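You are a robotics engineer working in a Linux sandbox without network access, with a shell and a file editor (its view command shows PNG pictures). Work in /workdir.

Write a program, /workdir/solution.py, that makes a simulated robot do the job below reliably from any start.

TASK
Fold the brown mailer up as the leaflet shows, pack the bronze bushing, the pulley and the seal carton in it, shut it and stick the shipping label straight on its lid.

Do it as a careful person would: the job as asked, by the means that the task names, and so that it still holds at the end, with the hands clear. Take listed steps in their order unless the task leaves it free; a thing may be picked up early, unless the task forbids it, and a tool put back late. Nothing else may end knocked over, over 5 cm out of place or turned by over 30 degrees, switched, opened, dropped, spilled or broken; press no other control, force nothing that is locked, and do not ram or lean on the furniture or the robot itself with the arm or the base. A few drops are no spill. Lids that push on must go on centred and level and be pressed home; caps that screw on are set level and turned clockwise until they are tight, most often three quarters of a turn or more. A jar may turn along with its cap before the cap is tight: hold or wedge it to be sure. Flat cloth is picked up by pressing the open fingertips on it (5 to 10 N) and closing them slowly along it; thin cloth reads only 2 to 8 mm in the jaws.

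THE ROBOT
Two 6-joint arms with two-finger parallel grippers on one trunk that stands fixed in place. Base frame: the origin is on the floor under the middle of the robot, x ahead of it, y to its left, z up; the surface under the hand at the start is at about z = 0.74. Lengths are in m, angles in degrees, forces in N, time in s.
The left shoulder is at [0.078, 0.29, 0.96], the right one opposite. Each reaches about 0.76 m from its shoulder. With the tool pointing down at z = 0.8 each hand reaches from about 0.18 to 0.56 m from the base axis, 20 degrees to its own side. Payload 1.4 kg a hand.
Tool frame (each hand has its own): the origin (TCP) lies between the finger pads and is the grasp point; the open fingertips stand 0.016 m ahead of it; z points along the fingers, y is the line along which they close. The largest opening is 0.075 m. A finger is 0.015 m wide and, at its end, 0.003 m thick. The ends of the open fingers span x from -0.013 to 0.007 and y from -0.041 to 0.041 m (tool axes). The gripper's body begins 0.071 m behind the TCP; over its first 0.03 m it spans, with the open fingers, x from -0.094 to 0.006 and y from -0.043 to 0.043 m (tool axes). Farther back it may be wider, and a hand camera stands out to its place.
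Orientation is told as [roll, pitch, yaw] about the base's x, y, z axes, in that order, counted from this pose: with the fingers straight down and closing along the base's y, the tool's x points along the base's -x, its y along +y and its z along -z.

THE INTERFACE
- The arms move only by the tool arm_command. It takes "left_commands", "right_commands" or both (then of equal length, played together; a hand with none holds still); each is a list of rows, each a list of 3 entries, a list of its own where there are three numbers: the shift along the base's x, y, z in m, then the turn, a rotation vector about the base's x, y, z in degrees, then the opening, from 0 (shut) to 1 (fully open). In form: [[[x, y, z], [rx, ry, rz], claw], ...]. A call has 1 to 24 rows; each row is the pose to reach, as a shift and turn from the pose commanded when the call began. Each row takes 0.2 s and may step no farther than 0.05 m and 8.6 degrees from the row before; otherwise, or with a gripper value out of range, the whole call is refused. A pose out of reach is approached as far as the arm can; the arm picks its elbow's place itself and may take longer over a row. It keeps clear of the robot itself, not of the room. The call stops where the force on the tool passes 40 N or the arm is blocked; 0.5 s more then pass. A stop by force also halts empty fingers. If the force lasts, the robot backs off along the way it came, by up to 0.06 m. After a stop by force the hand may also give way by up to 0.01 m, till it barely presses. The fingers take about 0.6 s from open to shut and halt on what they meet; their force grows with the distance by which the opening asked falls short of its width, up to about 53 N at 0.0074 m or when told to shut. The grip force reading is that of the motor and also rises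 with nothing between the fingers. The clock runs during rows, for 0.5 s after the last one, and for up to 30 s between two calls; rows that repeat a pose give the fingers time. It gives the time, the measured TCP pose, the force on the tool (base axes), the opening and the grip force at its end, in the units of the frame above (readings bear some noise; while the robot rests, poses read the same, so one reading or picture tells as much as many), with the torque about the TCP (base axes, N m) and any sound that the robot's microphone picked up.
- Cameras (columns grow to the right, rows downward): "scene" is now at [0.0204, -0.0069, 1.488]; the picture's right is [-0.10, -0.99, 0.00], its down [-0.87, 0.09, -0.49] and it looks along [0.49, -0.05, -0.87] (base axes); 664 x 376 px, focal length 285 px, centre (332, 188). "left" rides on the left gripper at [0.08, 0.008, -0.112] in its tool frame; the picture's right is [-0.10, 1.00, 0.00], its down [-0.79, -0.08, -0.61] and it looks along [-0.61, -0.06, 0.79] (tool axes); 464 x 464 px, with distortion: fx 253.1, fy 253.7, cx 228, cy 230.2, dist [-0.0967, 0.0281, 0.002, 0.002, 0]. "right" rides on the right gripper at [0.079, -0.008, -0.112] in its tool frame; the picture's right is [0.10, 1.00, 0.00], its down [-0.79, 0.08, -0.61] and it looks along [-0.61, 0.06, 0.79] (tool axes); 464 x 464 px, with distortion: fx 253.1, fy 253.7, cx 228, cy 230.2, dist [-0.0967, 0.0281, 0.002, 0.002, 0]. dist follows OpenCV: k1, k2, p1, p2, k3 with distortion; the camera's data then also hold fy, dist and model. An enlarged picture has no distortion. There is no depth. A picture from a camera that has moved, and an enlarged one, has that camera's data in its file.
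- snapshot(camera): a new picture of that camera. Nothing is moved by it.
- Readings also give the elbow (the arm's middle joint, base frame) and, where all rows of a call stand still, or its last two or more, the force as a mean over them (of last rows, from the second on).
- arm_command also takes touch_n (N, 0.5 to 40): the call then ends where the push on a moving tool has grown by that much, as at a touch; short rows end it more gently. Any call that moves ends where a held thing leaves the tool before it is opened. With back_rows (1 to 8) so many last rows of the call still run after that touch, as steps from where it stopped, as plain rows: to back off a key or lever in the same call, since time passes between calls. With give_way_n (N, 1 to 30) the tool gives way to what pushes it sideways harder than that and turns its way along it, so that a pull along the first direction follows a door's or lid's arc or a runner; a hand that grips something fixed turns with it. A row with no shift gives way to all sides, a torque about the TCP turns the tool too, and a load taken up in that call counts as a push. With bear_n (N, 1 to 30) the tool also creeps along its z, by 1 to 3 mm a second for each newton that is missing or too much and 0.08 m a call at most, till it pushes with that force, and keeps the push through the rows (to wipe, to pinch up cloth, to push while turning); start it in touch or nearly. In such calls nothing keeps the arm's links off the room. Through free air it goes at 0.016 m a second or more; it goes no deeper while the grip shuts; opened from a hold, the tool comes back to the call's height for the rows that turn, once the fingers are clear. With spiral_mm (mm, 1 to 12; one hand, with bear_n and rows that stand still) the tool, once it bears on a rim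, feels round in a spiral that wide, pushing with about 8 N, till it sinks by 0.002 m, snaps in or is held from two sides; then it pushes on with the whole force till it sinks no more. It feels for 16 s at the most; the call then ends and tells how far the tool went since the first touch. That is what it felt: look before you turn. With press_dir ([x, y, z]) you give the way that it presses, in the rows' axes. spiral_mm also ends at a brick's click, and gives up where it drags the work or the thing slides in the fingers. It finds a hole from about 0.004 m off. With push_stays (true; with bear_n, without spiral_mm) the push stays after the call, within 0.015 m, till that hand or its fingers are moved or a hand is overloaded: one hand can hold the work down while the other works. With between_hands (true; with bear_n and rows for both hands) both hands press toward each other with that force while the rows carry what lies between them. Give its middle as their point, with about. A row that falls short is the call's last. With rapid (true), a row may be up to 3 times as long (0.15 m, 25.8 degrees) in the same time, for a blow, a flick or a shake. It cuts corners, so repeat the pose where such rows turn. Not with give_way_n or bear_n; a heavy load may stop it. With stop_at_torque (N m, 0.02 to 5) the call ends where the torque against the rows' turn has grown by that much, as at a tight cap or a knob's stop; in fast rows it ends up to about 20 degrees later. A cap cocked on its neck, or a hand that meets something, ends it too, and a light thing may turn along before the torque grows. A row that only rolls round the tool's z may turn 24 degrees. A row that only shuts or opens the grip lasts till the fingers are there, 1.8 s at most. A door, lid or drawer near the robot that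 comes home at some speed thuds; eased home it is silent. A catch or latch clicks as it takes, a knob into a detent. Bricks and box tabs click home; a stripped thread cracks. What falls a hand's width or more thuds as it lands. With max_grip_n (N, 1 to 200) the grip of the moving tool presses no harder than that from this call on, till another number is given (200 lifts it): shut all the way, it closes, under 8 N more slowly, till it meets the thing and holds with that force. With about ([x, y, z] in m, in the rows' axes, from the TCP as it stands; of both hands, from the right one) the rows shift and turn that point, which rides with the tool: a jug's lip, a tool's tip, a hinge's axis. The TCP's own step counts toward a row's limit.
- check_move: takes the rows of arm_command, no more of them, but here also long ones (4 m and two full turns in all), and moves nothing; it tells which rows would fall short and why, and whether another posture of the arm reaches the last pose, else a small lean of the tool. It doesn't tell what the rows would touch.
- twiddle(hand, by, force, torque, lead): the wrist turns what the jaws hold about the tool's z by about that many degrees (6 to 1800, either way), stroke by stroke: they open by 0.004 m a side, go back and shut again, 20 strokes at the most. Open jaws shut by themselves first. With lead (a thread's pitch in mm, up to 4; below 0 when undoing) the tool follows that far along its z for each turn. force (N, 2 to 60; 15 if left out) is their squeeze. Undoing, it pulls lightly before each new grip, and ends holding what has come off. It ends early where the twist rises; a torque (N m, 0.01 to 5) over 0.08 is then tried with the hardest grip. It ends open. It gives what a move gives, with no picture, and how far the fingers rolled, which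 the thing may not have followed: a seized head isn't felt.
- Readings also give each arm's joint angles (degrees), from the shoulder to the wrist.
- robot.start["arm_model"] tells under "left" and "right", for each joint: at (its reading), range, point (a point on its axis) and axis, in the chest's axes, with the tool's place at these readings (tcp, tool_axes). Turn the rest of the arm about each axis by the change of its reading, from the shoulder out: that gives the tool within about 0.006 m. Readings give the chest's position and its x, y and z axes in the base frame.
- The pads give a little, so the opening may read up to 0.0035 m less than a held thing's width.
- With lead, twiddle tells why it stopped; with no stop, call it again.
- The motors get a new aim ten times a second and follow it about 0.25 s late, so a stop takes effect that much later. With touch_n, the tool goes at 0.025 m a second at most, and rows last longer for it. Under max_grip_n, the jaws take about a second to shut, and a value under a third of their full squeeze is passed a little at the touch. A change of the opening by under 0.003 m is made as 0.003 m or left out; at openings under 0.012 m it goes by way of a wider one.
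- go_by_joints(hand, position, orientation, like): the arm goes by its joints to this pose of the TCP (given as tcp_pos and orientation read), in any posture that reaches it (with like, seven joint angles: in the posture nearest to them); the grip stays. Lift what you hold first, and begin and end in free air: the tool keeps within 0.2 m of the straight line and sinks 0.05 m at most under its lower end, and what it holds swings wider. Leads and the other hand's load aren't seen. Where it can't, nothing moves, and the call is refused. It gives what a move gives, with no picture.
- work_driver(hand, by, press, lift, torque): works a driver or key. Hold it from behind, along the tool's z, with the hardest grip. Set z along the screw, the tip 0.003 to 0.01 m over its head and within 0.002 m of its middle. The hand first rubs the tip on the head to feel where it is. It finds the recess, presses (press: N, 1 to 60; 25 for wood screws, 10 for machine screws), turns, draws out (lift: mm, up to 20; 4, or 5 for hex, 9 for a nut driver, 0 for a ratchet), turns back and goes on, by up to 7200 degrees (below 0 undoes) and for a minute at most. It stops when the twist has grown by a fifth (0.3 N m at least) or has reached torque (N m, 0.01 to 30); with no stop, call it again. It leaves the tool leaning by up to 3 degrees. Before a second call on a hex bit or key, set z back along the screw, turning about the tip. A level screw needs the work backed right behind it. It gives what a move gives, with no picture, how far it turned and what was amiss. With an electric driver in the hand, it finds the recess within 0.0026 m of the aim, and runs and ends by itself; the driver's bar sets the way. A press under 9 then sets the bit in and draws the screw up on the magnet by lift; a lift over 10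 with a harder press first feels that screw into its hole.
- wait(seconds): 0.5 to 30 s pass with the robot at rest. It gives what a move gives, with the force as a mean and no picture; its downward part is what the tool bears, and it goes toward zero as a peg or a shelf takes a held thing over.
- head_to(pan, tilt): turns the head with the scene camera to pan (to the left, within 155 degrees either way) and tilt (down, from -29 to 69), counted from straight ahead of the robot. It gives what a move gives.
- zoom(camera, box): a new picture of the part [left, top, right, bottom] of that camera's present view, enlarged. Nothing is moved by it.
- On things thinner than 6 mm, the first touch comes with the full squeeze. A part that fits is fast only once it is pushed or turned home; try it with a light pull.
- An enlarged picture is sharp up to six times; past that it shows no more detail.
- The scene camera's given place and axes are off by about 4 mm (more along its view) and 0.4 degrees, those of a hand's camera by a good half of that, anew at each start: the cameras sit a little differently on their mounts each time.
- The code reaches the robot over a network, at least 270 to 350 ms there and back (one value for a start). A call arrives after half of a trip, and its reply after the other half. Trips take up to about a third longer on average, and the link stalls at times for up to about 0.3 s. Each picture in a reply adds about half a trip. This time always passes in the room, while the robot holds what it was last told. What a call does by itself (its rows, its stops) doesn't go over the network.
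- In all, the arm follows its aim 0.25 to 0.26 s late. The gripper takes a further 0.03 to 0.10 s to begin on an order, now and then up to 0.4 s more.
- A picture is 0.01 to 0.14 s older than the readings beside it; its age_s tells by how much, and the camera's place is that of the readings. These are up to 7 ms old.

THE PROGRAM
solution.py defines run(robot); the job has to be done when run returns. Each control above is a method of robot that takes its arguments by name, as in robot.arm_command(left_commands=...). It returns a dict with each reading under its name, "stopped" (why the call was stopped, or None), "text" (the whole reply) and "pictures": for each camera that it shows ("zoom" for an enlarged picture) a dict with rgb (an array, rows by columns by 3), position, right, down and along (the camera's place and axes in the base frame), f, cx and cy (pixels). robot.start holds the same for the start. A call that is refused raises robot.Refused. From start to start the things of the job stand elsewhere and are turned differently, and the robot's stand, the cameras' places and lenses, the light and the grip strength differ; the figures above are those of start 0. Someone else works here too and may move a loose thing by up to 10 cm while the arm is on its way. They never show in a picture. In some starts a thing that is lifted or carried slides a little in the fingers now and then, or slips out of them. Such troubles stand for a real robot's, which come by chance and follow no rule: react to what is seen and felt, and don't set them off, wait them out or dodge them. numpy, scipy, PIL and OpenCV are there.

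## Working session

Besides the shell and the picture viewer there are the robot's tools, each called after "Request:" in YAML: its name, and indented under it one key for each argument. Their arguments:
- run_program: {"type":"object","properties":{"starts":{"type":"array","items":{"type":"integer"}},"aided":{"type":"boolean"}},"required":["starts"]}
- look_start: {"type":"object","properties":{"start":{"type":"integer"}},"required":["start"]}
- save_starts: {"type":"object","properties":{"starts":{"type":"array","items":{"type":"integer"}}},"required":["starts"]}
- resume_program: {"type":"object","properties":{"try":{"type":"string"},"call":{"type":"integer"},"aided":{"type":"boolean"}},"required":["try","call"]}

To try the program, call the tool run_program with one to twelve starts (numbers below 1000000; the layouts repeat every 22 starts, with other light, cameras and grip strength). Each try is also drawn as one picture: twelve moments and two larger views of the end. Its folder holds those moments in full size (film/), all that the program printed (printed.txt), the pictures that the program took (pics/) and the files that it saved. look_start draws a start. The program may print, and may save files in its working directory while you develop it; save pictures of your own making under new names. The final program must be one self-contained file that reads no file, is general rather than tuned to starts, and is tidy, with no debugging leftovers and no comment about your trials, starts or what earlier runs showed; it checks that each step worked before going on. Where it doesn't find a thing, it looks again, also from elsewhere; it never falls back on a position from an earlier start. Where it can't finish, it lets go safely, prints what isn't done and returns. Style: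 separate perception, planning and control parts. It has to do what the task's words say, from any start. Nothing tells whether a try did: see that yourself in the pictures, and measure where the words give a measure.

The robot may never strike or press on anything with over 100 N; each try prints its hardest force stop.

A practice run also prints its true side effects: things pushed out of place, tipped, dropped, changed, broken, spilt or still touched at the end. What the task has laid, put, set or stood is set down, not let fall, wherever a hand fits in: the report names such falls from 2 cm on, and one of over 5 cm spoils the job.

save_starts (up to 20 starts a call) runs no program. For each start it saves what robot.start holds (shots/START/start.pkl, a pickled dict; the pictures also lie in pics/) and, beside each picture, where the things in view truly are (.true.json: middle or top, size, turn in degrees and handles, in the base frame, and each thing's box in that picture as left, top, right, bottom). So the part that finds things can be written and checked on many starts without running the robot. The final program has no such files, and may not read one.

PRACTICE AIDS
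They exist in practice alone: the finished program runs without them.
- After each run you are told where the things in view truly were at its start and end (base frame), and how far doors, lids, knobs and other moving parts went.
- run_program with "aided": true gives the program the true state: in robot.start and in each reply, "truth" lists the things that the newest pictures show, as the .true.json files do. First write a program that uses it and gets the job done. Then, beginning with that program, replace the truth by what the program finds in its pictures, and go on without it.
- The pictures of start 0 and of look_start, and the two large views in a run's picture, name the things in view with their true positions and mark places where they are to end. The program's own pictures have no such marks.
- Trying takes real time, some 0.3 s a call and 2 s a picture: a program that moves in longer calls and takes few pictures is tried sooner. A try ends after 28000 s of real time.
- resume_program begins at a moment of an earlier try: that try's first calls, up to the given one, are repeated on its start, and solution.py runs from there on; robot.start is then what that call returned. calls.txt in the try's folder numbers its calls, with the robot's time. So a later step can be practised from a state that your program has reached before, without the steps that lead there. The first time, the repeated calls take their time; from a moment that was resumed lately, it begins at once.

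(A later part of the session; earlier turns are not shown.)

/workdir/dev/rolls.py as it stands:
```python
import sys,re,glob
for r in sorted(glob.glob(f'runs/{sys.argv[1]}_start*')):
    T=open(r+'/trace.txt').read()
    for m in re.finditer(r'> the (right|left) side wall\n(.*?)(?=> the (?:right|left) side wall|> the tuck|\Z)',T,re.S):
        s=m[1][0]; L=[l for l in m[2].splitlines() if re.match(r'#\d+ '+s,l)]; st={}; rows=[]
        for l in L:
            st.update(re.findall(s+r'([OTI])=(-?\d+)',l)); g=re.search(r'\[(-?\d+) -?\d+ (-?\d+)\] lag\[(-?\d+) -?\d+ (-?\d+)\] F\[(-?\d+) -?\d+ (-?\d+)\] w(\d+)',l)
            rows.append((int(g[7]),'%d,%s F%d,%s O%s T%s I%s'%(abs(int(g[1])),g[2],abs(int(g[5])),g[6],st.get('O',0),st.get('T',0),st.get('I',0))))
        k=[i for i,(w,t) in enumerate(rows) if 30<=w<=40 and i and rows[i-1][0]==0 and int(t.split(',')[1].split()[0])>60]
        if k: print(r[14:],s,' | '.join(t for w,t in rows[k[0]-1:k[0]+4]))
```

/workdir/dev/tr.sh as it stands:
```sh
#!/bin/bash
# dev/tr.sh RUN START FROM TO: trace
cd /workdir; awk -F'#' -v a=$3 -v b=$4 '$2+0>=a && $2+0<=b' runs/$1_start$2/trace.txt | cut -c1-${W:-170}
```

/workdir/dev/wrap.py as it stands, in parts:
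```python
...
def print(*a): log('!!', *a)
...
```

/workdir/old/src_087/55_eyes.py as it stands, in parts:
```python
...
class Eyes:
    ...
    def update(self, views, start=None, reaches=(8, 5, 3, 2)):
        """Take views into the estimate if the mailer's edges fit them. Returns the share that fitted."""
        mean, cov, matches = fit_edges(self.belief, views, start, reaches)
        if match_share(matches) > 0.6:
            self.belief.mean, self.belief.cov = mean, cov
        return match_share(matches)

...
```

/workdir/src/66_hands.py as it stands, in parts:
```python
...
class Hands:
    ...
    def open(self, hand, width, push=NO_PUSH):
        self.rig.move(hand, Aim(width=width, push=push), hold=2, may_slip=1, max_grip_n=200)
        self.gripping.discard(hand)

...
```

```bash
cd /workdir && bash dev/tr.sh 119 21 509 532; echo; bash dev/tr.sh 119 21 562 660
```

```text
#510 l [-59 -20 68] lag[0 4 2] F[0 -1 1] w0  
#512 l [-34 -6 15] lag[-1 -8 -2] F[-1 0 2] w0 (355,124,-97) bw=81 lbe=82 l=-20
#513 l [-36 -11 5] lag[1 -3 1] F[0 1 13] w0 (354,122,-98) lbe=71
#516 r [45 -94 83] lag[-0 4 5] F[4 -2 0] w0  
#517 r [36 -79 45] lag[-2 3 3] F[4 -2 1] w0  
#518 r [32 -77 41] lag[0 2 0] F[3 -2 0] w0  
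#519 r [33 -73 42] lag[-0 -1 -0] F[5 -1 1] w0  
#520 r [31 -75 42] lag[1 0 -0] F[3 -1 1] w0  
#521 r [33 -75 41] lag[-0 1 0] F[3 -1 1] w0  
#522 r [31 -56 44] lag[1 0 2] F[3 -1 0] w0  fw=89
#523 r [33 -75 38] lag[0 1 3] F[1 1 -1] w0  
#524 r [48 -91 92] lag[-1 -1 5] F[-4 -0 -1] w0  
#525 l [-74 9 69] lag[-1 1 1] F[1 1 -3] w0  lbe=78
#527 r [627 -3 219] lag[2 2 2] F[-2 -3 -2] w0  tf=30
#528 l [-359 -148 219] lag[-0 -3 1] F[-0 -0 -2] w0  

#563 l [-61 -2 64] lag[1 4 3] F[-0 -0 1] w0  
#565 l [-36 19 15] lag[0 -1 -1] F[-0 -2 2] w0  
#566 l [-36 16 4] lag[0 3 3] F[-0 2 17] w0  
#568 r [264 -15 45] lag[-1 3 2] F[1 -0 1] w0  
#569 r [247 -19 17] lag[-1 3 2] F[0 -1 1] w0  
#570 r [238 -18 5] lag[-1 -0 -0] F[0 1 1] w0  
#571 r [223 -18 4] lag[-1 -0 0] F[0 -2 1] w0  
#572 r [185 -19 66] lag[-2 1 -1] F[2 -1 -1] w0  rI=38 rO=14 rT=14
#573 r [124 -19 101] lag[-1 -1 1] F[3 -5 0] w0  rI=30 rO=60 rT=9
#574 r [180 -18 34] lag[1 -1 -0] F[1 -4 1] w0  rI=18 rO=28 rT=1
#575 r [117 -19 77] lag[4 -1 3] F[-0 1 -2] w0  rO=72
#576 r [90 -17 81] lag[-11 -1 3] F[8 -4 1] w0  rO=91 rT=5
#577 r [106 -18 82] lag[-9 -4 2] F[-2 4 2] w35  rfe=110 rI=24 rT=15
#578 r [106 -18 82] lag[-9 -4 3] F[-2 4 2] w36  
#579 r [105 -19 83] lag[-14 -6 3] F[6 -3 1] w35  
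#580 r [99 -19 80] lag[-15 -7 -1] F[8 -2 4] w35  rI=31 rT=33
#581 r [80 -22 65] lag[1 -7 4] F[1 -0 4] w36  rbe=101 rfe=104 rI=33 rT=74
#582 r [79 -21 63] lag[12 -8 2] F[-5 3 3] w36  rfe=102 rI=37
#583 r [79 -19 48] lag[9 -3 -4] F[2 -3 3] w39  rbe=97 rfe=98 rI=60 rT=71
#584 r [78 -19 17] lag[6 -3 1] F[1 -0 2] w33  rbe=93 rfe=96 rI=90 rT=67
#585 r [81 -20 7] lag[5 -2 1] F[-3 2 4] w28  rbe=89 rfe=92 rI=96 rO=89
#586 r [88 -21 8] lag[-2 -1 -0] F[-0 1 1] w9  rfe=90 rI=118 rT=62
#587 r [89 -20 8] lag[-1 -1 -0] F[-4 4 0] w8  bw=79
#588 r [89 -20 8] lag[-1 -1 0] F[-1 0 0] w20  rI=115 rT=59
#589 r [85 -18 24] lag[4 -2 3] F[-0 1 -2] w20  rI=111
#590 r [89 -19 25] lag[0 -2 2] F[-2 2 0] w9  rI=119 rT=61
#591 r [90 -18 18] lag[-0 -2 2] F[-0 -1 15] w9  
#592 r [90 -19 7] lag[-1 -1 8] F[-0 -1 20] w9  rI=117 rT=63
#593 r [90 -18 7] lag[-0 -1 -0] F[4 -3 3] w9  
#594 r [94 -19 7] lag[-4 -0 -1] F[3 -2 3] w20  
#595 r [91 -18 23] lag[3 -0 4] F[-3 2 -1] w20  rI=114 rT=60
#596 r [91 -18 24] lag[4 -0 3] F[-6 3 0] w9  rI=118 rT=62
#597 r [91 -19 8] lag[3 -0 11] F[-2 0 16] w9  rI=116 rT=64
#598 r [89 -20 7] lag[1 1 1] F[2 -1 2] w9  
#599 r [88 -18 8] lag[3 -1 1] F[2 -2 1] w20  rI=111 rT=62
#600 r [85 -18 23] lag[3 0 4] F[-0 0 -2] w20  rI=109 rT=60
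#601 r [88 -18 23] lag[-1 1 3] F[0 -1 -0] w8  rI=117 rT=63
#602 r [90 -19 20] lag[-2 2 -1] F[1 -0 26] w8  
#603 r [93 -21 16] lag[-5 3 1] F[1 -1 30] w8  
#604 r [92 -21 15] lag[-5 3 -3] F[1 -1 32] w9  rI=115 rT=64
#605 r [90 -18 22] lag[3 -3 -7] F[-4 2 1] w9  
#606 r [89 -17 22] lag[3 -4 -7] F[-0 0 -0] w30  rI=107 rT=61
#607 r [88 -21 92] lag[1 -1 3] F[-2 1 -1] w30  rbe=88 rI=70 rO=52 rT=40
#608 l [-60 -4 64] lag[-1 6 3] F[-0 -0 -1] w0  
#609 r [634 -137 221] lag[1 1 -1] F[2 2 1] w30  
#610 l [-364 -138 219] lag[-1 -2 1] F[-1 0 -2] w0  
#614 l [-62 -0 65] lag[1 2 2] F[0 -0 2] w0  
#616 l [-36 18 15] lag[0 -0 -1] F[-1 -2 1] w0  
#617 l [-36 18 5] lag[0 0 2] F[1 3 14] w0  
#620 r [178 -31 62] lag[0 3 2] F[1 0 1] w36  
#621 r [144 -26 56] lag[1 2 -0] F[1 -1 2] w36  
#622 r [130 -21 53] lag[-0 -1 -1] F[2 -1 3] w36  
#623 r [130 -20 52] lag[0 -2 -0] F[1 -2 2] w36  
#624 r [130 -20 52] lag[0 -2 -0] F[1 -1 2] w36  
#625 r [130 -22 53] lag[-0 0 -0] F[0 -1 2] w36  
#626 r [80 -22 55] lag[-2 0 -1] F[6 -4 1] w36  bw=89 rbe=99 rI=82 rO=86 rT=46
#627 r [83 -22 25] lag[3 0 5] F[2 -1 2] w37  bw=87 rbe=89 rI=101 rO=88 rT=55
#628 r [82 -22 6] lag[2 -0 3] F[1 0 6] w34  rI=104 rT=57
#629 r [81 -21 7] lag[5 -1 1] F[-3 3 3] w28  
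#630 r [88 -23 7] lag[-2 1 1] F[-1 1 -0] w9  bw=86 rI=117 rO=90 rT=62
#631 r [89 -22 8] lag[-1 -1 -0] F[-5 4 0] w8  
#632 r [88 -22 7] lag[-0 -0 0] F[-0 0 -0] w21  rI=112
#633 r [86 -19 23] lag[2 -3 3] F[-1 0 -2] w21  rI=111 rT=59
#634 r [89 -20 24] lag[-1 -2 2] F[-1 -0 -0] w8 (396,135,-90) rI=118 rT=62
#635 r [89 -20 22] lag[-1 -2 -2] F[-1 1 19] w8  
#636 r [89 -20 22] lag[-1 -2 -4] F[0 -1 24] w8  
#637 r [92 -22 19] lag[-4 -0 -2] F[0 0 28] w8  
#638 r [89 -19 23] lag[2 -3 -4] F[-4 3 1] w8  
#639 r [88 -20 23] lag[4 -3 -3] F[-0 -0 0] w21  rI=110
#640 r [85 -18 29] lag[3 -2 -2] F[3 -5 1] w20  rI=107 rT=60
#641 r [88 -18 29] lag[-1 -1 -2] F[3 -3 3] w8  rI=117 rT=63
#642 r [89 -17 28] lag[-1 -2 -4] F[3 -1 22] w8  
#643 r [90 -19 27] lag[-2 -1 -2] F[2 -3 28] w8  
#644 r [93 -20 22] lag[-5 1 1] F[-0 -1 30] w8  
#645 r [89 -17 29] lag[4 -4 -7] F[-4 3 1] w8  
#646 r [88 -17 29] lag[5 -3 -7] F[0 -1 1] w21  rI=109 rT=61
#647 r [84 -15 27] lag[3 -2 -1] F[4 -4 1] w21  rI=106
#648 r [88 -16 27] lag[-0 -1 -1] F[3 -3 2] w8  rI=116 rT=63
#649 r [91 -17 25] lag[-4 -1 -2] F[1 -0 26] w8  
#650 r [92 -19 20] lag[-4 2 1] F[1 -0 31] w8  
#651 r [91 -19 20] lag[-4 1 -4] F[2 -2 32] w9  rI=115 rT=65
#652 r [88 -15 27] lag[3 -3 -7] F[-5 5 3] w9  
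#653 r [88 -15 27] lag[3 -4 -7] F[-1 0 1] w30  rI=105 rT=61
#654 r [88 -20 94] lag[1 -2 1] F[0 0 -1] w30  rI=70 rO=52 rT=40
#655 l [-60 -1 65] lag[-0 3 2] F[1 2 -2] w0  
#656 r [632 -137 219] lag[2 -0 1] F[2 1 2] w30  
#657 l [-366 -136 218] lag[1 -3 2] F[-1 1 -2] w0  
```

```bash
cd /workdir && sed -n '/#489 > the right side wall/,/#545/p' runs/119_start21/log.txt | cut -c1-170; cat dev/mont.py; grep -n "^51[0-5]\|^50[89]" runs/119_start21/calls.txt | cut -c1-200 | head; sed -n 1,60p dev/wrap.py
```

```text
#489 > the right side wall
  #489 > righting the back wall
    #491 glance p107 1s (393,137,-88) d(1,-0,-0)  
    #494 glance p108 1s (393,137,-88) d(1,-0,-0)  
  #509 look p111 20s (391,137,-89) d(2,-0,0) bw=90 
  #509 > righting the front wall
    #511 glance p112 1s (391,137,-89) d(2,-1,0)  
    #515 glance p114 4s (354,122,-98) d(1,0,-1)  
  #531 look p117 18s (354,122,-98) d(1,-0,-1) bw=80 fw=89 lbe=78 tf=30 
  #531 > the right inner wall
    cost left 27 best_option<best_option
    pinch left [163. -28.] z [-0.0, -0.17, -0.98] tilt 36 cost 26.9
    #535 glance p118 1s (353,126,-98) d(2,0,0)  
  #545 look p119 5s (356,124,-97) d(1,-1,0) bw=77 rI=12 
import sys,pickle,cv2,numpy as np,glob
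def lastrun(): return sorted(glob.glob('/workdir/runs/*'),key=lambda s:int(s.split('/')[-1].split('_')[0]))[-1]
def mont(ims,cols=2,w=664,out='/workdir/tmp/a.png'):
    ims=[cv2.resize(i,(w,int(i.shape[0]*w/i.shape[1])),interpolation=cv2.INTER_AREA) if i.shape[1]>w else i for i in ims]
    rows=[]
    for k in range(0,len(ims),cols):
        r=ims[k:k+cols]; H=max(i.shape[0] for i in r)
        r=np.hstack([np.pad(i,((0,H-i.shape[0]),(0,0),(0,0))) for i in r]); rows.append(r)
    W=max(r.shape[1] for r in rows)
    cv2.imwrite(out,np.vstack([np.pad(r,((0,0),(0,W-r.shape[1]),(0,0))) for r in rows]))
if __name__=='__main__':
    a=sys.argv[1:]; cols=int(a[0]); w=int(a[1]); run=lastrun()
    if len(a)>3: run=(glob.glob('/workdir/runs/%s'%a[3])+glob.glob('/workdir/runs/%s_*'%a[3]))[0]
    fs=sorted(f for f in glob.glob(run+'/pics/*.png') if not f.split('/')[-1].startswith('000'))
    idx=eval('list(np.r_[%s])'%a[2]) if len(a)>2 and a[2]!='all' else range(len(fs))
    ims=[]
    for i in idx:
        if i>=len(fs): continue
        im=cv2.imread(fs[i]); cv2.putText(im,str(i),(5,30),0,1,(0,255,255),2); ims.append(im)
    print(run,len(fs)); mont(ims,cols,w)
508:508 1277.9 s zoom
509:509 1282.0 s zoom
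510:510 1291.9 s arm_command
511:511 1292.3 s zoom
512:512 1294.3 s arm_command
513:513 1296.4 s arm_command
514:514 1296.7 s zoom
515:515 1297.7 s zoom


# ---------------------------------------------------------------- development wrapper
import pickle, time, traceback, builtins
np.set_printoptions(suppress=True, precision=1, linewidth=220)
_log = open('log.txt', 'w')
def log(*a): builtins.print('  ' * Dev.depth + ' '.join(map(str, a)), file=_log, flush=True)
def print(*a): log('!!', *a)
SHORT = lambda k: ''.join(w[0] for w in k.replace('brown mailer ', '').replace('lid wing','Wing').replace('wall top','Top').replace('outer wall','Outer').replace('inner wall','Inner').split())
class Dev:
    n = 0; truth = {}; now = {}; marks = {}; views = []; job = None; last = None; npic = 0; depth = 0; step = 0; shown = {}; trace = True; keep = True
_trace = open('trace.txt', 'w')
class Proxy:
    def __init__(s, robot): s._r = robot; s.start = robot.start; s.Refused = robot.Refused; s.note(robot.start)
    def note(s, r):
        Dev.last = r
        for t in r.get('truth') or []:
            Dev.truth[t['name']] = t
            if 'now' in t: Dev.now[t['name'].replace('brown mailer ', '')] = t['now']
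    def __getattr__(s, name):
        def call(**kw):
            try: r = getattr(s._r, name)(**kw)
            except s.Refused as e: log('#%d REFUSED' % Dev.n, str(e)[:200]); raise
            Dev.n += 1; s.note(r)
            ex = {k: v for k, v in r.items() if not k.startswith(('left_', 'right_', 'chest', 'head', 'truth', 'pict', 'text', 'time', 'left joints', 'right joints', 'stopped in', 'stops so far')) and v is not None and v != ''}
            if ex: log('#%d EXTRA' % Dev.n, str(ex)[:260])
            return r
        return call
def viewdata(v, rgb=True): return (v.name, {k: x for k, x in v.picture.items() if rgb or k != 'rgb'}, v.joints, v.widths)
def plain(b):
    d = dict(b.__dict__); d['colours'] = {k: tuple(v) for k, v in d['colours'].items()}; d['things'] = {k: tuple(v) for k, v in d['things'].items()}
    t = d['table']; d['table'] = t and (t.front, t.back, (t.bare > .9)); return d
def unplain(b, d):
    b.__dict__.update(d); b.colours = {k: Colours(*v) for k, v in d['colours'].items()}; b.things = {k: Sighting(*v) for k, v in d['things'].items()}
    if d['table']: b.table = Table.__new__(Table); b.table.front, b.table.back, b.table.bare = d['table']
    return b
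def snapshot_state(job):
    ov = job.eyes.overview
    import zlib
    return zlib.compress(pickle.dumps(dict(n=Dev.n, step=Dev.step, truth=Dev.truth, belief=plain(job.belief), rows={h: tuple(a.row) for h, a in job.rig.arms.items()},
        reads={h: (a.joints, a.width) for h, a in job.rig.arms.items()}, overview=ov and viewdata(ov, False), label=job.label_grip, gripping=job.hands.gripping)))
def restore_state(job, blob):
    import zlib
    d = pickle.loads(zlib.decompress(blob)); Dev.n = d['n']; Dev.step = d['step']; Dev.truth = {**d['truth'], **Dev.truth}; unplain(job.belief, d['belief']); job.label_grip = d['label']; job.hands.gripping = d['gripping']
    for h, a in job.rig.arms.items(): a.row = Row(*d['rows'][h]); a.joints, a.width = d['reads'][h]
    if d['overview']:
        n, p, j, w = d['overview']; job.eyes.overview = View(n, dict(p, rgb=np.zeros((376, 664, 3), np.uint8)), j, w)
def mark(): Dev.marks[str(Dev.n)] = snapshot_state(Dev.job)
def changed():
    c = {SHORT(k): round(v) for k, v in sorted(Dev.now.items()) if abs(v - Dev.shown.get(k, 0)) > 2.5}
    Dev.shown.update({k: v for k, v in Dev.now.items() if SHORT(k) in c}); return ' '.join('%s=%d' % kv for kv in c.items())
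def where():
    m = Dev.truth.get('brown mailer'); return '(%.0f,%.0f,%.0f%s)' % (m['centre'][0] * 1e3, m['centre'][1] * 1e3, m['yaw'], ' tilt %s' % m['tilt'] if m['tilt'] else '') if m else ''
def wrapped(cls, name, after, before=None):
    f = getattr(cls, name)
    def g(s, *a, **k):
        t = time.time(); x = before and before(s, *a, **k)
        r = f(s, *a, **k); after(s, r, a, time.time() - t); return r
    setattr(cls, name, g)
_play = Rig.play
```

```bash
cd /workdir && sed -n 60,110p dev/wrap.py | cut -c1-260; python3 dev/mont.py 2 664 112:116 119_start21
```

```text
_play = Rig.play
def play(s, rows, hold=0, may_slip=0, **o):
    try: return _play(s, rows, hold, may_slip, **o)
    finally:
        M = Dev.job.mailer; out = []
        for h in rows:
            a = s.arms[h]; p = a.pose()[0]; f = lambda v: '[%.0f %.0f %.0f]' % tuple(v)
            out.append('%s %s lag%s F%s w%.0f' % (h[0], f(M.axes.T @ (p - M.origin) * 1e3), f(M.axes.T @ (a.aim().tip - p) * 1e3), f(M.axes.T @ a.force), a.width * 1e3))
        last = getattr(Dev, 'traced', {}); c = {k: v for k, v in Dev.now.items() if abs(v - last.get(k, 0)) > 1.5}; Dev.traced = {**last, **c}
        w = where(); builtins.print('#%d' % Dev.n, ' | '.join(out), w if w != getattr(Dev, 'w', '') else '', ' '.join('%s=%.0f' % (SHORT(k), v) for k, v in sorted(c.items())), file=_trace, flush=True); Dev.w = w
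Rig.play = play
def _view(s, v, a, t):
    Dev.npic += 1
    if Dev.keep:
        n, p, j, w = viewdata(v); Dev.views.append(dict(view=(n, dict(p, rgb=cv2.imencode('.png', p['rgb'])[1]), j, w), n=Dev.n, prior=pickle.dumps(dict(plain(Dev.job.belief), table=None)), truth=Dev.last.get('truth'), now=dict(Dev.now)))
wrapped(Rig, 'view', _view)
def _look(tag):
    def after(s, r, a, t):
        M = s.belief.mailer(); m = Dev.truth.get('brown mailer')
        err = ' '.join('%s%+.0f' % (SHORT(k), M.angles[k] - v) for k, v in sorted(Dev.now.items()) if k in M.angles and abs(M.angles[k] - v) > 5) if tag == 'look' else ''
        log('#%d %s p%d %.0fs' % (Dev.n, tag, Dev.npic - 1, t), where(), 'd(%.0f,%.0f,%.0f)' % (*(M.origin[:2] - m['centre'][:2]) * 1e3, wrap(M.yaw - m['yaw'])) if m else '(%.0f,%.0f,%.0f) %s' % (*M.origin[:2] * 1e3, M.yaw, {SHORT(k): round(v) for k, v in M.an
    return after
wrapped(Eyes, 'look', _look('look')); wrapped(Eyes, 'glance', _look('glance'))
def _thing(name, r, tag):
    t = Dev.truth.get(name)
    log('#%d %s %s p%d' % (Dev.n, tag, name, Dev.npic - 1), 'NONE' if r is None else '(%.0f,%.0f,%.0f) q%.2f' % (*r.place[:2] * 1e3, r.yaw, r.quality), 'true (%.0f,%.0f,%.0f,%.0f) tilt %s' % (*np.array(t['centre']) * 1e3, t['yaw'], t['tilt']) if t else '')
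wrapped(Eyes, 'spot', lambda s, r, a, t: _thing(a[0], r, 'spot')); wrapped(Eyes, 'sight_from', lambda s, r, a, t: _thing(a[1], r, 'hand'))
wrapped(Eyes, 'calibrate_with', lambda s, r, a, t: r is None and log('#%d calibration view unfit' % Dev.n))
wrapped(Eyes, 'find_flat_blank', lambda s, r, a, t: log('table %.3f %.3f' % (s.belief.table.front, s.belief.table.back), where()))
_room = require_room
def require_room(hand, cost, *a):
    if cost > getattr(Dev, 'tell', 15): log('cost', hand, '%.0f' % cost, inspect_name())
    _room(hand, cost, *a)
_best = best_option
def best_option(options):
    hand, plan = _best(options); a = plan if isinstance(plan, (Pinch, Carry)) else None
    M = Dev.job.mailer; cost = min(o[0] for o in options)
    if isinstance(plan, Pinch): log('pinch', hand, np.round((plan.hinge - M.origin) @ M.axes * 1e3)[:2], 'z', np.round(plan.axes[:, 2] @ M.axes, 2).tolist(), 'tilt', plan.tilt, 'cost %.1f' % cost)
    elif isinstance(plan, Carry): log('carry lean %.0f cost %.1f' % (np.degrees(np.arccos(-plan.take.axes[2, 2])), cost))
    else: log('plan', hand, 'z', np.round(plan[0].axes[:, 2] @ M.axes, 2).tolist(), 'x', np.round(plan[0].axes[:, 0] @ M.axes, 1).tolist(), 'cost %.1f' % cost)
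    return hand, plan
_pl = plan_label
def plan_label(p, m):
    r = _pl(p, m); log('label at yaw %.0f' % m.yaw, [int(v) for v in r[2]], 'take lean %.0f' % np.degrees(np.arccos(-r[1][0].axes[2, 2])), 'cost %.1f' % r[0]); return r
_carry = plan_carry
def plan_carry(*a):
    c = _carry(*a); M = Dev.job.mailer
    log('carry take lean %.0f put tilt %.0f z' % (np.degrees(np.arccos(-c.take.axes[2, 2])), np.degrees(np.arccos(min(c.put.axes[2] @ c.take.axes[2], 1)))), np.round(c.put.axes[:, 2] @ M.axes, 2).tolist(), 'x', np.round(c.put.axes[:, 0] @ M.axes, 1).tolist());
def inspect_name(): return '<'.join(f.name for f in traceback.extract_stack()[-3:-5:-1])
_achieve = Job.achieve
def achieve(s, goal, done, action, *arguments, **k):
/workdir/runs/119_start21 149
```

View /workdir/tmp/a.png

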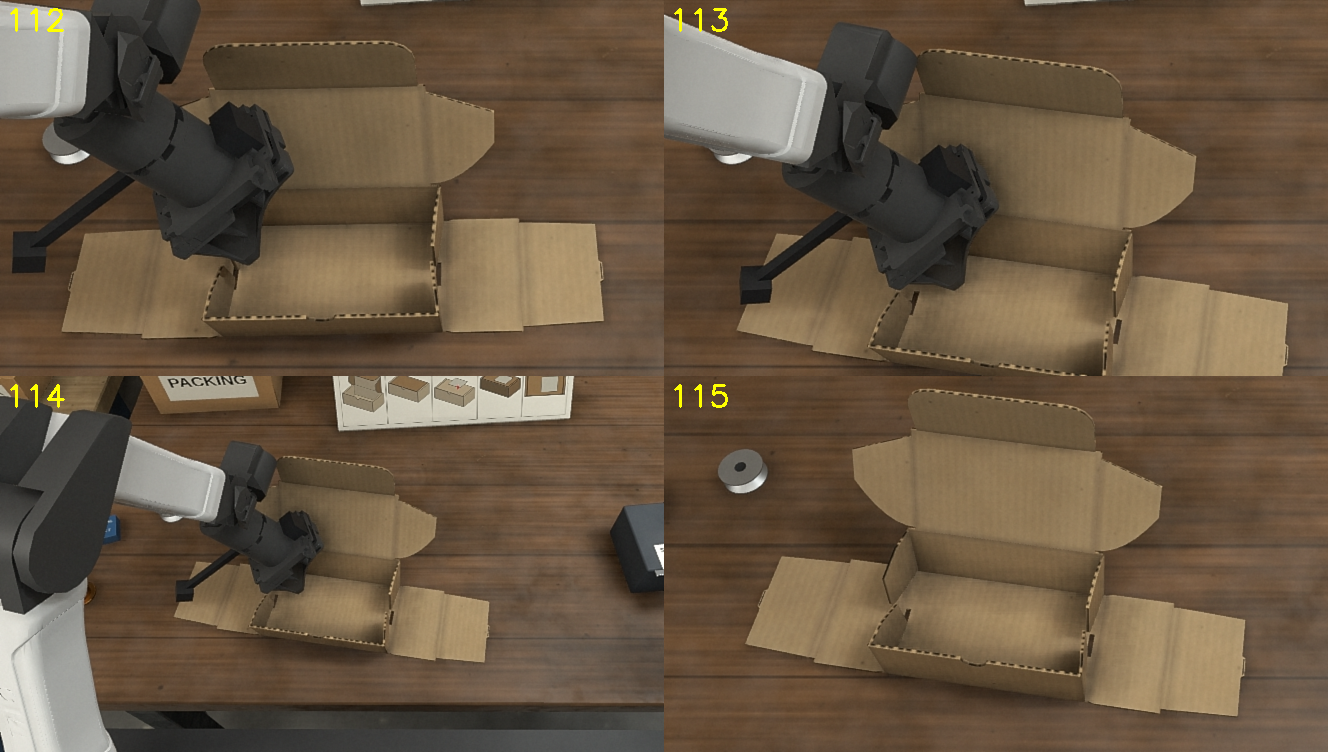

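```bash
cd /workdir && sed -e 's/rows\[k\[0\]-1:k\[0\]+4\]/rows[k[0]+3:k[0]+10]/' -e "s/'%d,%s F%d,%s O%s T%s I%s'%(abs(int(g\[1\])),g\[2\],abs(int(g\[5\])),g\[6\],/'%d,%s F%s O%s T%s I%s'%(abs(int(g[1])),g[2],g[6],/" dev/rolls.py > dev/rolls2.py && python3 dev/rolls2.py 119; for s in 113 132 217 213 236 221; do echo "=== $s"; grep "Trouble" runs/119_start$s/log.txt | cut -c1-150; done
```

```text
113 r 98,79 F5 O91 T25 I35 | 91,68 F6 O91 T71 I32 | 86,62 F6 O91 T78 I36 | 82,47 F4 O91 T83 I51 | 81,17 F2 O89 T85 I74 | 82,6 F3 O89 T85 I81 | 89,7 F1 O89 T70 I110
113 l 93,76 F6 O90 T40 I36 | 91,69 F6 O90 T58 I36 | 91,59 F3 O90 T87 I31 | 84,43 F4 O90 T98 I37 | 81,26 F5 O90 T98 I52 | 82,17 F5 O90 T98 I61 | 86,88 F-2 O62 T64 I32
132 r 96,78 F4 O91 T32 I45 | 85,65 F4 O91 T70 I41 | 84,58 F2 O91 T84 I41 | 84,45 F3 O88 T93 I41 | 79,17 F2 O88 T98 I58 | 81,9 F4 O88 T98 I64 | 89,9 F3 O90 T69 I111
132 l 98,80 F5 O91 T37 I33 | 81,65 F3 O91 T77 I33 | 84,61 F4 O91 T82 I33 | 84,45 F4 O91 T99 I40 | 80,16 F2 O91 T99 I58 | 82,8 F7 O91 T99 I63 | 90,8 F5 O91 T73 I108
206 r 95,79 F5 O91 T29 I39 | 92,69 F7 O91 T63 I39 | 89,64 F7 O91 T67 I49 | 84,42 F2 O89 T98 I44 | 79,18 F2 O89 T98 I60 | 78,11 F4 O89 T98 I64 | 78,9 F8 O89 T98 I64
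206 l 94,78 F6 O91 T28 I49 | 92,68 F6 O91 T57 I49 | 88,59 F3 O91 T76 I46 | 85,44 F3 O88 T90 I46 | 80,17 F3 O88 T98 I57 | 83,9 F6 O88 T94 I68 | 83,9 F6 O88 T94 I68
21 r 99,80 F4 O91 T33 I31 | 80,65 F4 O91 T74 I33 | 79,63 F3 O91 T74 I37 | 79,48 F3 O91 T71 I60 | 78,17 F2 O91 T67 I90 | 81,7 F4 O89 T67 I96 | 88,8 F1 O89 T62 I118
213 r 96,77 F6 O91 T32 I43 | 93,70 F6 O91 T60 I43 | 87,62 F5 O91 T72 I47 | 84,44 F2 O88 T78 I60 | 81,16 F2 O88 T78 I81 | 82,6 F4 O88 T78 I86 | 90,6 F3 O90 T70 I110
213 l 94,79 F5 O91 T32 I37 | 91,69 F5 O91 T59 I37 | 91,62 F4 O91 T78 I33 | 83,44 F4 O91 T98 I33 | 80,17 F3 O91 T98 I56 | 83,9 F8 O91 T98 I63 | 88,9 F7 O91 T69 I107
217 r 96,78 F4 O91 T32 I34 | 93,71 F7 O91 T61 I34 | 91,67 F8 O91 T67 I40 | 83,44 F3 O87 T76 I61 | 80,17 F2 O87 T76 I80 | 82,6 F2 O89 T78 I86 | 89,6 F2 O89 T69 I111
217 l 94,77 F6 O91 T38 I36 | 92,69 F6 O91 T71 I32 | 87,60 F5 O91 T89 I31 | 83,43 F4 O91 T98 I40 | 81,15 F2 O91 T98 I59 | 84,10 F1 O89 T81 I81 | 86,84 F-0 O89 T58 I46
221 r 92,75 F4 O91 T48 I36 | 87,65 F4 O91 T81 I30 | 87,60 F2 O91 T91 I30 | 83,47 F3 O91 T93 I40 | 80,17 F2 O89 T95 I61 | 81,9 F4 O89 T93 I70 | 89,9 F1 O89 T69 I111
221 l 96,77 F5 O91 T36 I34 | 93,69 F6 O91 T67 I32 | 91,62 F4 O91 T85 I31 | 86,44 F5 O91 T99 I39 | 81,17 F2 O91 T99 I57 | 83,9 F7 O91 T99 I63 | 91,9 F6 O91 T69 I111
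222 r 97,77 F4 O91 T40 I39 | 86,65 F4 O91 T74 I36 | 85,56 F2 O88 T91 I36 | 86,42 F3 O88 T98 I42 | 81,15 F1 O88 T98 I59 | 82,7 F3 O88 T98 I64 | 91,7 F2 O90 T74 I106
222 l 94,78 F6 O91 T38 I34 | 91,69 F5 O91 T66 I32 | 87,61 F4 O91 T84 I30 | 84,45 F3 O91 T98 I36 | 80,18 F2 O89 T98 I58 | 81,8 F6 O89 T98 I64 | 90,8 F4 O89 T70 I110
229 r 97,77 F4 O91 T36 I36 | 84,64 F4 O91 T79 I33 | 83,58 F2 O91 T91 I33 | 85,41 F3 O89 T98 I44 | 82,14 F1 O89 T98 I62 | 80,11 F6 O89 T98 I62 | 88,11 F2 O89 T73 I107
229 l 95,78 F6 O91 T37 I32 | 92,69 F6 O91 T70 I30 | 90,61 F5 O91 T88 I30 | 84,44 F5 O91 T98 I38 | 80,16 F3 O91 T98 I58 | 83,9 F8 O91 T95 I67 | 83,9 F8 O91 T95 I67
231 r 98,80 F5 O90 T24 I34 | 88,63 F4 O90 T83 I30 | 84,60 F2 O90 T85 I34 | 84,43 F4 O90 T86 I54 | 81,15 F3 O90 T89 I71 | 82,5 F0 O90 T89 I75 | 88,6 F1 O90 T70 I110
231 l 94,78 F5 O91 T36 I35 | 91,69 F5 O91 T63 I33 | 88,62 F4 O91 T81 I31 | 84,45 F3 O91 T99 I36 | 80,19 F4 O91 T99 I56 | 83,12 F8 O91 T99 I63 | 83,12 F14 O91 T99 I63
236 r 97,79 F6 O90 T39 I33 | 84,62 F5 O90 T89 I30 | 83,57 F0 O88 T95 I30 | 82,45 F3 O88 T98 I38 | 78,17 F3 O88 T98 I59 | 80,7 F4 O88 T98 I59 | 88,8 F2 O90 T70 I110
236 l 92,75 F5 O91 T42 I37 | 91,70 F5 O91 T56 I37 | 89,62 F5 O91 T78 I34 | 84,44 F4 O91 T98 I36 | 81,16 F3 O91 T98 I57 | 83,10 F6 O91 T98 I63 | 90,9 F7 O91 T69 I110
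240 r 96,78 F5 O91 T33 I37 | 92,67 F6 O91 T69 I34 | 88,60 F4 O91 T88 I32 | 84,47 F3 O91 T98 I35 | 81,16 F3 O91 T98 I60 | 80,8 F5 O91 T98 I60 | 89,7 F3 O91 T70 I110
240 l 93,77 F5 O91 T35 I38 | 90,69 F5 O91 T60 I38 | 90,63 F5 O91 T81 I33 | 84,45 F4 O91 T98 I38 | 80,18 F2 O91 T98 I58 | 82,11 F7 O91 T98 I62 | 89,11 F6 O91 T70 I110
=== 113
!! Trouble with setting the pulley aside: stopped in row 6 (left hand): the held thing left the tool; the commanded pose is now the measured one
!! Trouble with the left side wall: the left hand is held up
!! Trouble with packing the pulley: stopped in row 24 (left hand): the held thing left the tool; the commanded pose is now the measured one
=== 132
!! Trouble with the left front ear: the left hand is held up
=== 217
!! Trouble with setting the seal carton aside: the seal carton may have been moved
!! Trouble with the left side wall: stopped in row 4 (right hand): the force on the tool passed its limit at 40 N (the readings are from after the sto
=== 213
!! Trouble with packing the pulley: the pulley is not square in the grip
=== 236
!! Trouble with setting the pulley aside: the pulley is not square in the grip
=== 221
!! Trouble with packing the pulley: stopped in row 6 (left hand): the held thing left the tool; the commanded pose is now the measured one
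```

```bash
cd /workdir && cat > dev/rolls3.py <<'E'
import sys,re,glob
for run in sys.argv[1:]:
  for r in sorted(glob.glob(f'runs/{run}_start*')):
    st={}; prev=None; out={}
    for l in open(r+'/trace.txt'):
        st.update({k:int(v) for k,v in re.findall(r'(\w+)=(-?\d+)',l)})
        for s in 'rl':
            if s not in out and st.get(s+'O',0)>85: out[s]=dict(bw=st['bw'],fw=st['fw'],be=st[s+'be'],fe=st[s+'fe'],T=0,n=0,seq=[])
            if s in out and out[s]['n']<12 and re.match(r'#\d+ '+s,l):
                o=out[s]; o['n']+=1; o['T']=max(o['T'],st.get(s+'T',0)); o['seq'].append(st.get(s+'T',0))
    for s in 'r':
        if s in out: o=out[s]; print(r[5:],s,'bw',o['bw'],'fw',o['fw'],'be',o['be'],'fe',o['fe'],'Tmax',o['T'],o['seq'])
E
python3 dev/rolls3.py 115 118 119 | sort -k4,4n; sed -n 122,140p src/64_folds.py
```

```text
119_start21 r bw 78 fw 89 be 97 fe 98 Tmax 74 [5, 15, 15, 15, 33, 74, 74, 71, 67, 67, 62, 62]
119_start113 r bw 80 fw 90 be 94 fe 97 Tmax 85 [7, 19, 19, 19, 25, 71, 78, 83, 85, 85, 70, 70]
115_start35 r bw 85 fw 91 be 97 fe 97 Tmax 96 [6, 13, 17, 83, 92, 92, 96, 94, 70, 70, 70, 70]
119_start132 r bw 89 fw 90 be 96 fe 97 Tmax 98 [6, 13, 13, 13, 32, 70, 84, 93, 98, 98, 69, 69]
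115_start31 r bw 90 fw 90 be 94 fe 96 Tmax 98 [4, 11, 13, 32, 95, 98, 98, 98, 69, 69, 69, 69]
119_start229 r bw 90 fw 90 be 96 fe 97 Tmax 98 [5, 13, 13, 13, 36, 79, 91, 98, 98, 98, 73, 73]
119_start231 r bw 90 fw 82 be 96 fe 97 Tmax 89 [7, 17, 17, 17, 24, 83, 85, 86, 89, 89, 70, 70]
115_start124 r bw 91 fw 93 be 97 fe 97 Tmax 66 [4, 8, 10, 24, 66, 66, 36, 36, 36, 36, 36, 36]
115_start32 r bw 91 fw 88 be 96 fe 97 Tmax 97 [6, 13, 22, 81, 97, 97, 97, 94, 71, 71, 78, 78]
118_start124 r bw 91 fw 83 be 97 fe 96 Tmax 92 [10, 10, 10, 37, 56, 67, 80, 91, 92, 92, 69, 69]
118_start203 r bw 91 fw 87 be 92 fe 97 Tmax 98 [9, 9, 9, 24, 40, 54, 77, 95, 98, 98, 70, 70]
118_start206 r bw 91 fw 83 be 94 fe 98 Tmax 44 [9, 9, 9, 22, 28, 28, 28, 26, 26, 26, 38, 44]
118_start217 r bw 91 fw 82 be 96 fe 97 Tmax 88 [8, 8, 8, 28, 46, 60, 75, 86, 88, 88, 69, 69]
119_start221 r bw 91 fw 84 be 97 fe 97 Tmax 95 [7, 17, 17, 15, 48, 81, 91, 93, 95, 93, 69, 69]
119_start222 r bw 91 fw 90 be 97 fe 97 Tmax 98 [6, 18, 18, 16, 40, 74, 91, 98, 98, 98, 74, 74]
119_start236 r bw 91 fw 91 be 95 fe 97 Tmax 98 [6, 16, 16, 16, 39, 89, 95, 98, 98, 93, 70, 70]
115_start101 r bw 92 fw 85 be 97 fe 97 Tmax 96 [4, 12, 16, 86, 93, 96, 96, 94, 69, 69, 69, 69]
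115_start111 r bw 92 fw 82 be 96 fe 97 Tmax 90 [6, 16, 24, 83, 86, 88, 90, 90, 69, 69, 73, 75]
115_start113 r bw 92 fw 87 be 96 fe 97 Tmax 98 [5, 15, 24, 72, 94, 98, 98, 96, 70, 70, 70, 70]
118_start21 r bw 92 fw 83 be 96 fe 97 Tmax 90 [8, 8, 8, 32, 51, 62, 78, 88, 90, 90, 69, 69]
115_start102 r bw 93 fw 82 be 97 fe 97 Tmax 91 [5, 12, 19, 86, 86, 89, 91, 91, 69, 69, 69, 69]
115_start106 r bw 93 fw 92 be 97 fe 97 Tmax 81 [7, 18, 34, 63, 67, 81, 76, 76, 70, 70, 70, 70]
115_start127 r bw 93 fw 82 be 97 fe 97 Tmax 89 [7, 16, 22, 76, 85, 87, 89, 89, 69, 69, 71, 71]
118_start204 r bw 93 fw 83 be 97 fe 97 Tmax 90 [9, 9, 9, 29, 44, 62, 77, 90, 90, 90, 70, 70]
118_start209 r bw 93 fw 90 be 97 fe 97 Tmax 98 [9, 9, 9, 28, 46, 63, 66, 98, 98, 98, 70, 70]
118_start210 r bw 93 fw 86 be 98 fe 97 Tmax 96 [10, 10, 11, 32, 48, 62, 65, 80, 96, 96, 69, 72]
118_start213 r bw 93 fw 90 be 97 fe 97 Tmax 98 [9, 9, 9, 23, 39, 53, 73, 91, 98, 93, 71, 71]
118_start214 r bw 93 fw 87 be 96 fe 97 Tmax 77 [9, 9, 9, 27, 42, 63, 67, 74, 77, 77, 69, 69]
118_start218 r bw 93 fw 88 be 97 fe 97 Tmax 79 [10, 10, 10, 33, 49, 64, 66, 75, 78, 79, 69, 69]
119_start206 r bw 93 fw 89 be 96 fe 98 Tmax 98 [7, 18, 18, 18, 29, 63, 67, 98, 98, 98, 98, 70]
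119_start213 r bw 93 fw 82 be 97 fe 97 Tmax 78 [8, 18, 18, 18, 32, 60, 72, 78, 78, 78, 70, 70]
119_start217 r bw 93 fw 82 be 96 fe 97 Tmax 78 [7, 19, 19, 19, 32, 61, 67, 76, 76, 78, 69, 69]
119_start240 r bw 93 fw 87 be 96 fe 97 Tmax 98 [7, 21, 21, 21, 33, 69, 88, 98, 98, 93, 70, 70]
    out = arm @ np.cross(UP, panel.axis)
    return (np.arctan2(arm[2], out) / DEG + 90) % 360 - 90 + 7 * MM / np.hypot(arm[2], out) / DEG


def nudge_touches(mailer, end, x, height, goal):
    """Entry and push that set the front or the back wall at an angle; friction then holds it there."""
    wall = end + " wall"
    start = mailer.angles[wall]
    way = np.sign(goal - start)

    def touch(angle, force=0.0):
        shape = mailer.folded({wall: angle})
        place = shape.on_panel(wall, x, SIGN[end] * (BOTTOM_Y + height), -1.4 * way)
        return Touch(place, [shape if way * (angle - start) > 0 else mailer], way * shape.face(wall), force)

    return [coming_to(touch(start - 14 * way), 0.05), [touch(start), touch((start + goal) / 2), touch(goal, 1.0)]]


def ear_touches(mailer, side, end):
```

```bash
cd /workdir && for s in 213 217 231 113; do echo "=== $s"; sed -n '/== rolling/,/> the left side wall/p' runs/119_start$s/log.txt | grep -v glance | cut -c1-130 | head -16; grep -B30 "== rolling" runs/119_start$s/log.txt | grep look | tail -3 | cut -c1-130; done
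```

```text
=== 213
#408 == rolling the side walls (1211 s)
#408 > the right side wall
  #408 > righting the back wall
  #426 look p80 6s (401,136,-90) d(-1,1,1) bw=93 
  #426 > the right inner wall
    pinch right [163. -28.] z [0.0, 0.34, -0.94] tilt 36 cost 5.7
  #439 look p82 14s (401,132,-90) d(-0,1,0) rI=13 
  #479 EXTRA {'heard': 'click'}
#486 look p85 3s (401,132,-90) d(-0,1,1) fw=89 rbe=90 rfe=90 rI=97 rO=90 rT=82 
#486 > the left side wall
#357 look p71 5s (401,136,-90) d(-1,1,1) lfe=97 
#382 look p74 4s (401,136,-90) d(-0,1,1) bw=70 rbe=97 
#408 look p77 11s (401,136,-90) d(-1,1,1) rfe=97 
=== 217
#458 == rolling the side walls (1312 s)
#458 > the right side wall
  #458 > righting the back wall
  #479 look p90 12s (398,134,-90) d(1,0,0) bw=93 
  #479 > the right inner wall
    pinch right [163. -28.] z [0.0, 0.34, -0.94] tilt 36 cost 5.9
  #492 look p92 5s (399,130,-90) d(1,-0,-0) rI=14 
  #530 EXTRA {'heard': 'click'}
#537 look p95 4s (399,129,-90) d(1,0,-0) fw=89 rbe=90 rfe=90 rI=98 rO=90 rT=81 
#537 > the left side wall
#408 look p81 8s (398,134,-90) d(0,0,0) lfe=98 
#433 look p84 7s (398,134,-90) d(1,0,0) bw=70 rbe=96 
#458 look p87 6s (398,134,-90) d(1,0,0) rfe=97 
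=== 231
#439 == rolling the side walls (1297 s)
#439 > the right side wall
  #439 > righting the back wall
  #456 look p86 6s (401,135,-90) d(1,0,0) bw=92 
  #456 > the right inner wall
    pinch right [163. -28.] z [-0.0, 0.34, -0.94] tilt 36 cost 5.9
  #468 look p88 6s (402,129,-90) d(1,1,-0) rI=14 
  #499 EXTRA {'heard': 'click'}
#506 look p91 3s (402,129,-90) d(1,0,-0) fw=89 rbe=90 rfe=90 rI=99 rO=90 rT=80 
#506 > the left side wall
#390 look p77 4s (401,135,-90) d(1,0,0) lfe=97 
#414 look p80 6s (401,135,-90) d(1,0,0) bw=68 rbe=96 
#439 look p83 12s (401,135,-90) d(1,0,0) rfe=97 
=== 113
#443 == rolling the side walls (1291 s)
#443 > the right side wall
  #443 > righting the back wall
  #463 look p85 6s (398,123,-90) d(-1,0,-0) bw=91 
  #463 > righting the front wall
    cost left 52 hold<held_stroke
  #481 look p88 5s (398,116,-91) d(-2,-1,-0) bw=87 fw=88 lfe=78 
  #481 > the right inner wall
    pinch right [163. -28.] z [0.0, 0.17, -0.98] tilt 36 cost 7.9
  #492 look p90 6s (398,111,-91) d(-2,-0,-0) bw=80 rI=15 
  #492 > shifting the mailer
    plan left z [0.0, 0.0, -1.0] x [-1.0, 0.0, 0.0] cost 0.0
  #505 look p92 4s (399,134,-90) d(-2,-1,-0)  
  #537 EXTRA {'heard': 'click'}
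#544 look p95 4s (399,134,-90) d(-2,-1,-0) bw=88 rbe=89 rfe=90 rI=98 rO=90 rT=81 
#544 > the left side wall
#390 look p74 4s (402,132,-89) d(-2,0,-0) lfe=98 
#414 look p77 4s (398,123,-90) d(-1,0,-0) bw=72 lbe=93 rbe=94 
#443 look p82 24s (398,123,-90) d(-1,0,-0) rfe=97 
```

```bash
cd /workdir && sed -n 110,135p dev/wrap.py | cut -c1-220; grep -n "Trouble with the left side" -B3 runs/119_start113/log.txt runs/119_start217/log.txt | cut -c1-160; grep -n "Trouble with the left front" -B4 runs/119_start132/log.txt | cut -c1-160; sed -n 257,290p src/64_folds.py
```

```text
def achieve(s, goal, done, action, *arguments, **k):
    def act(*a):
        mark()
        log('#%d > %s' % (Dev.n, goal)); builtins.print('>', goal, file=_trace); Dev.depth += 1
        try: action(*a)
        finally: Dev.depth -= 1
    _achieve(s, goal, done, act, *arguments, **k)
Job.achieve = achieve
def run(robot):
    if 'left_tcp_pos' not in robot.start: robot.start.update({k: v for k, v in pickle.load(open('/workdir/shots/0/start.pkl', 'rb')).items() if k != 'truth'})
    job = Dev.job = Job(Proxy(robot)); t = time.time()
    if 'RESUME' in globals(): restore_state(job, RESUME)
    try:
        if 'experiment' in globals() and experiment(job): return
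        for Dev.step, (name, step) in list(enumerate(job.steps()))[Dev.step:LAST + 1]:
            mark(); log('#%d == %s (%.0f s)' % (Dev.n, name, time.time() - t)); step()
        log('FINISHED'); mark()
    except Failure as e: Dev.depth = 0; log('FAILED', e)
    except Exception: Dev.depth = 0; log('CRASH', traceback.format_exc()[-900:])
    finally:
        pickle.dump(Dev.views, open('views.pkl', 'wb')); pickle.dump(Dev.marks, open('marks.pkl', 'wb')); log('calls', Dev.n, 'real %.0f s' % (time.time() - t))
runs/119_start113/log.txt-124-  cost right 29 hold<held_stroke
runs/119_start113/log.txt-125-  #559 glance p98 1s (401,137,-89) d(-1,-0,0)  
runs/119_start113/log.txt-126-  #562 glance p99 1s (401,137,-89) d(-1,-0,0)  
runs/119_start113/log.txt:127:!! Trouble with the left side wall: the left hand is held up
--
runs/119_start217/log.txt-126-  #552 glance p98 1s (400,129,-90) d(0,-1,0)  
runs/119_start217/log.txt-127-  #555 glance p99 1s (400,129,-90) d(0,-1,0)  
runs/119_start217/log.txt-128-  #576 EXTRA {'stopped': 'stopped in row 4 (right hand): the force on the tool passed its limit at 40 N (the readings are from aft
runs/119_start217/log.txt:129:!! Trouble with the left side wall: stopped in row 4 (right hand): the force on the tool passed its limit at 40 N (the readings ar
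80-    #324 glance p67 1s (400,135,-90) d(1,0,-0)  
81-  #336 look p68 9s (400,135,-90) d(0,0,-0) fw=81 l=-18 ERR tf-5
82-  #338 glance p69 1s (400,135,-90) d(1,0,-0)  
83-  #341 glance p70 1s (400,135,-90) d(1,0,-0)  
84:!! Trouble with the left front ear: the left hand is held up
def wall_grip(mailer, x, camera, lean, push=NO_PUSH):
    """Open jaws astride the front wall."""
    return Aim(mailer.at(x, -BOTTOM_Y, 40), mailer.tool((sin(lean), 0, cos(lean)), (camera, 0, 0)), 0.04, push)


def plan_shift(planner, mailer, stand):
    """The hand and the aims that take the mailer to a stand by its front wall."""
    swing, start = wrap(stand.yaw - mailer.yaw), mailer.folded({"front wall": 90})
    stages = [start.moved(mailer.origin[:2] + share * (stand[:2] - mailer.origin[:2]), mailer.yaw + share * swing)
              for share in np.linspace(0, 1, int(abs(swing) / 10) + 2)]
    sequences = [[wall_grip(stage, *way) for stage in stages] for way in itertools.product((-40, -25, 25, 40), (-1, 1), (-35, -20, 0, 20, 35))]
    options = []
    for hand in HANDS:
        cost, number = planner.choose(hand, sequences, [[stage] for stage in stages], planner.idle(other(hand)))
        options.append((cost, hand, sequences[number]))
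    return best_option(options)


def holder_room(planner, mailer, hand):
    """The least room that a hand needs to hold the front wall."""
    return planner.swept(hand, [wall_grip(mailer, SIGN[hand] * 45, SIGN[hand], SIGN[hand] * 36)])


def plan_wall_hold(planner, mailer, hand, others):
    """A grip on the front wall that keeps the box still while the other hand works at the lid."""
    force = 10.0 if mailer.at(0, -BOTTOM_Y, 0)[0] > planner.belief.table.front else 2.0
    grips = [wall_grip(mailer, SIGN[hand] * x, camera, SIGN[hand] * lean, -force * UP)
             for x, camera, lean in itertools.product((28, 45), (-1, 1), (0, 12, 24, 36))]
    cost, number = planner.choose(hand, [[grip._replace(width=0.03), clear_of(grip)] for grip in grips], [[mailer]] * 2, others)
    require_room(hand, cost, 600)
    return grips[number]


def twisting(flap, stages, pushes, spot, slant, camera):
```

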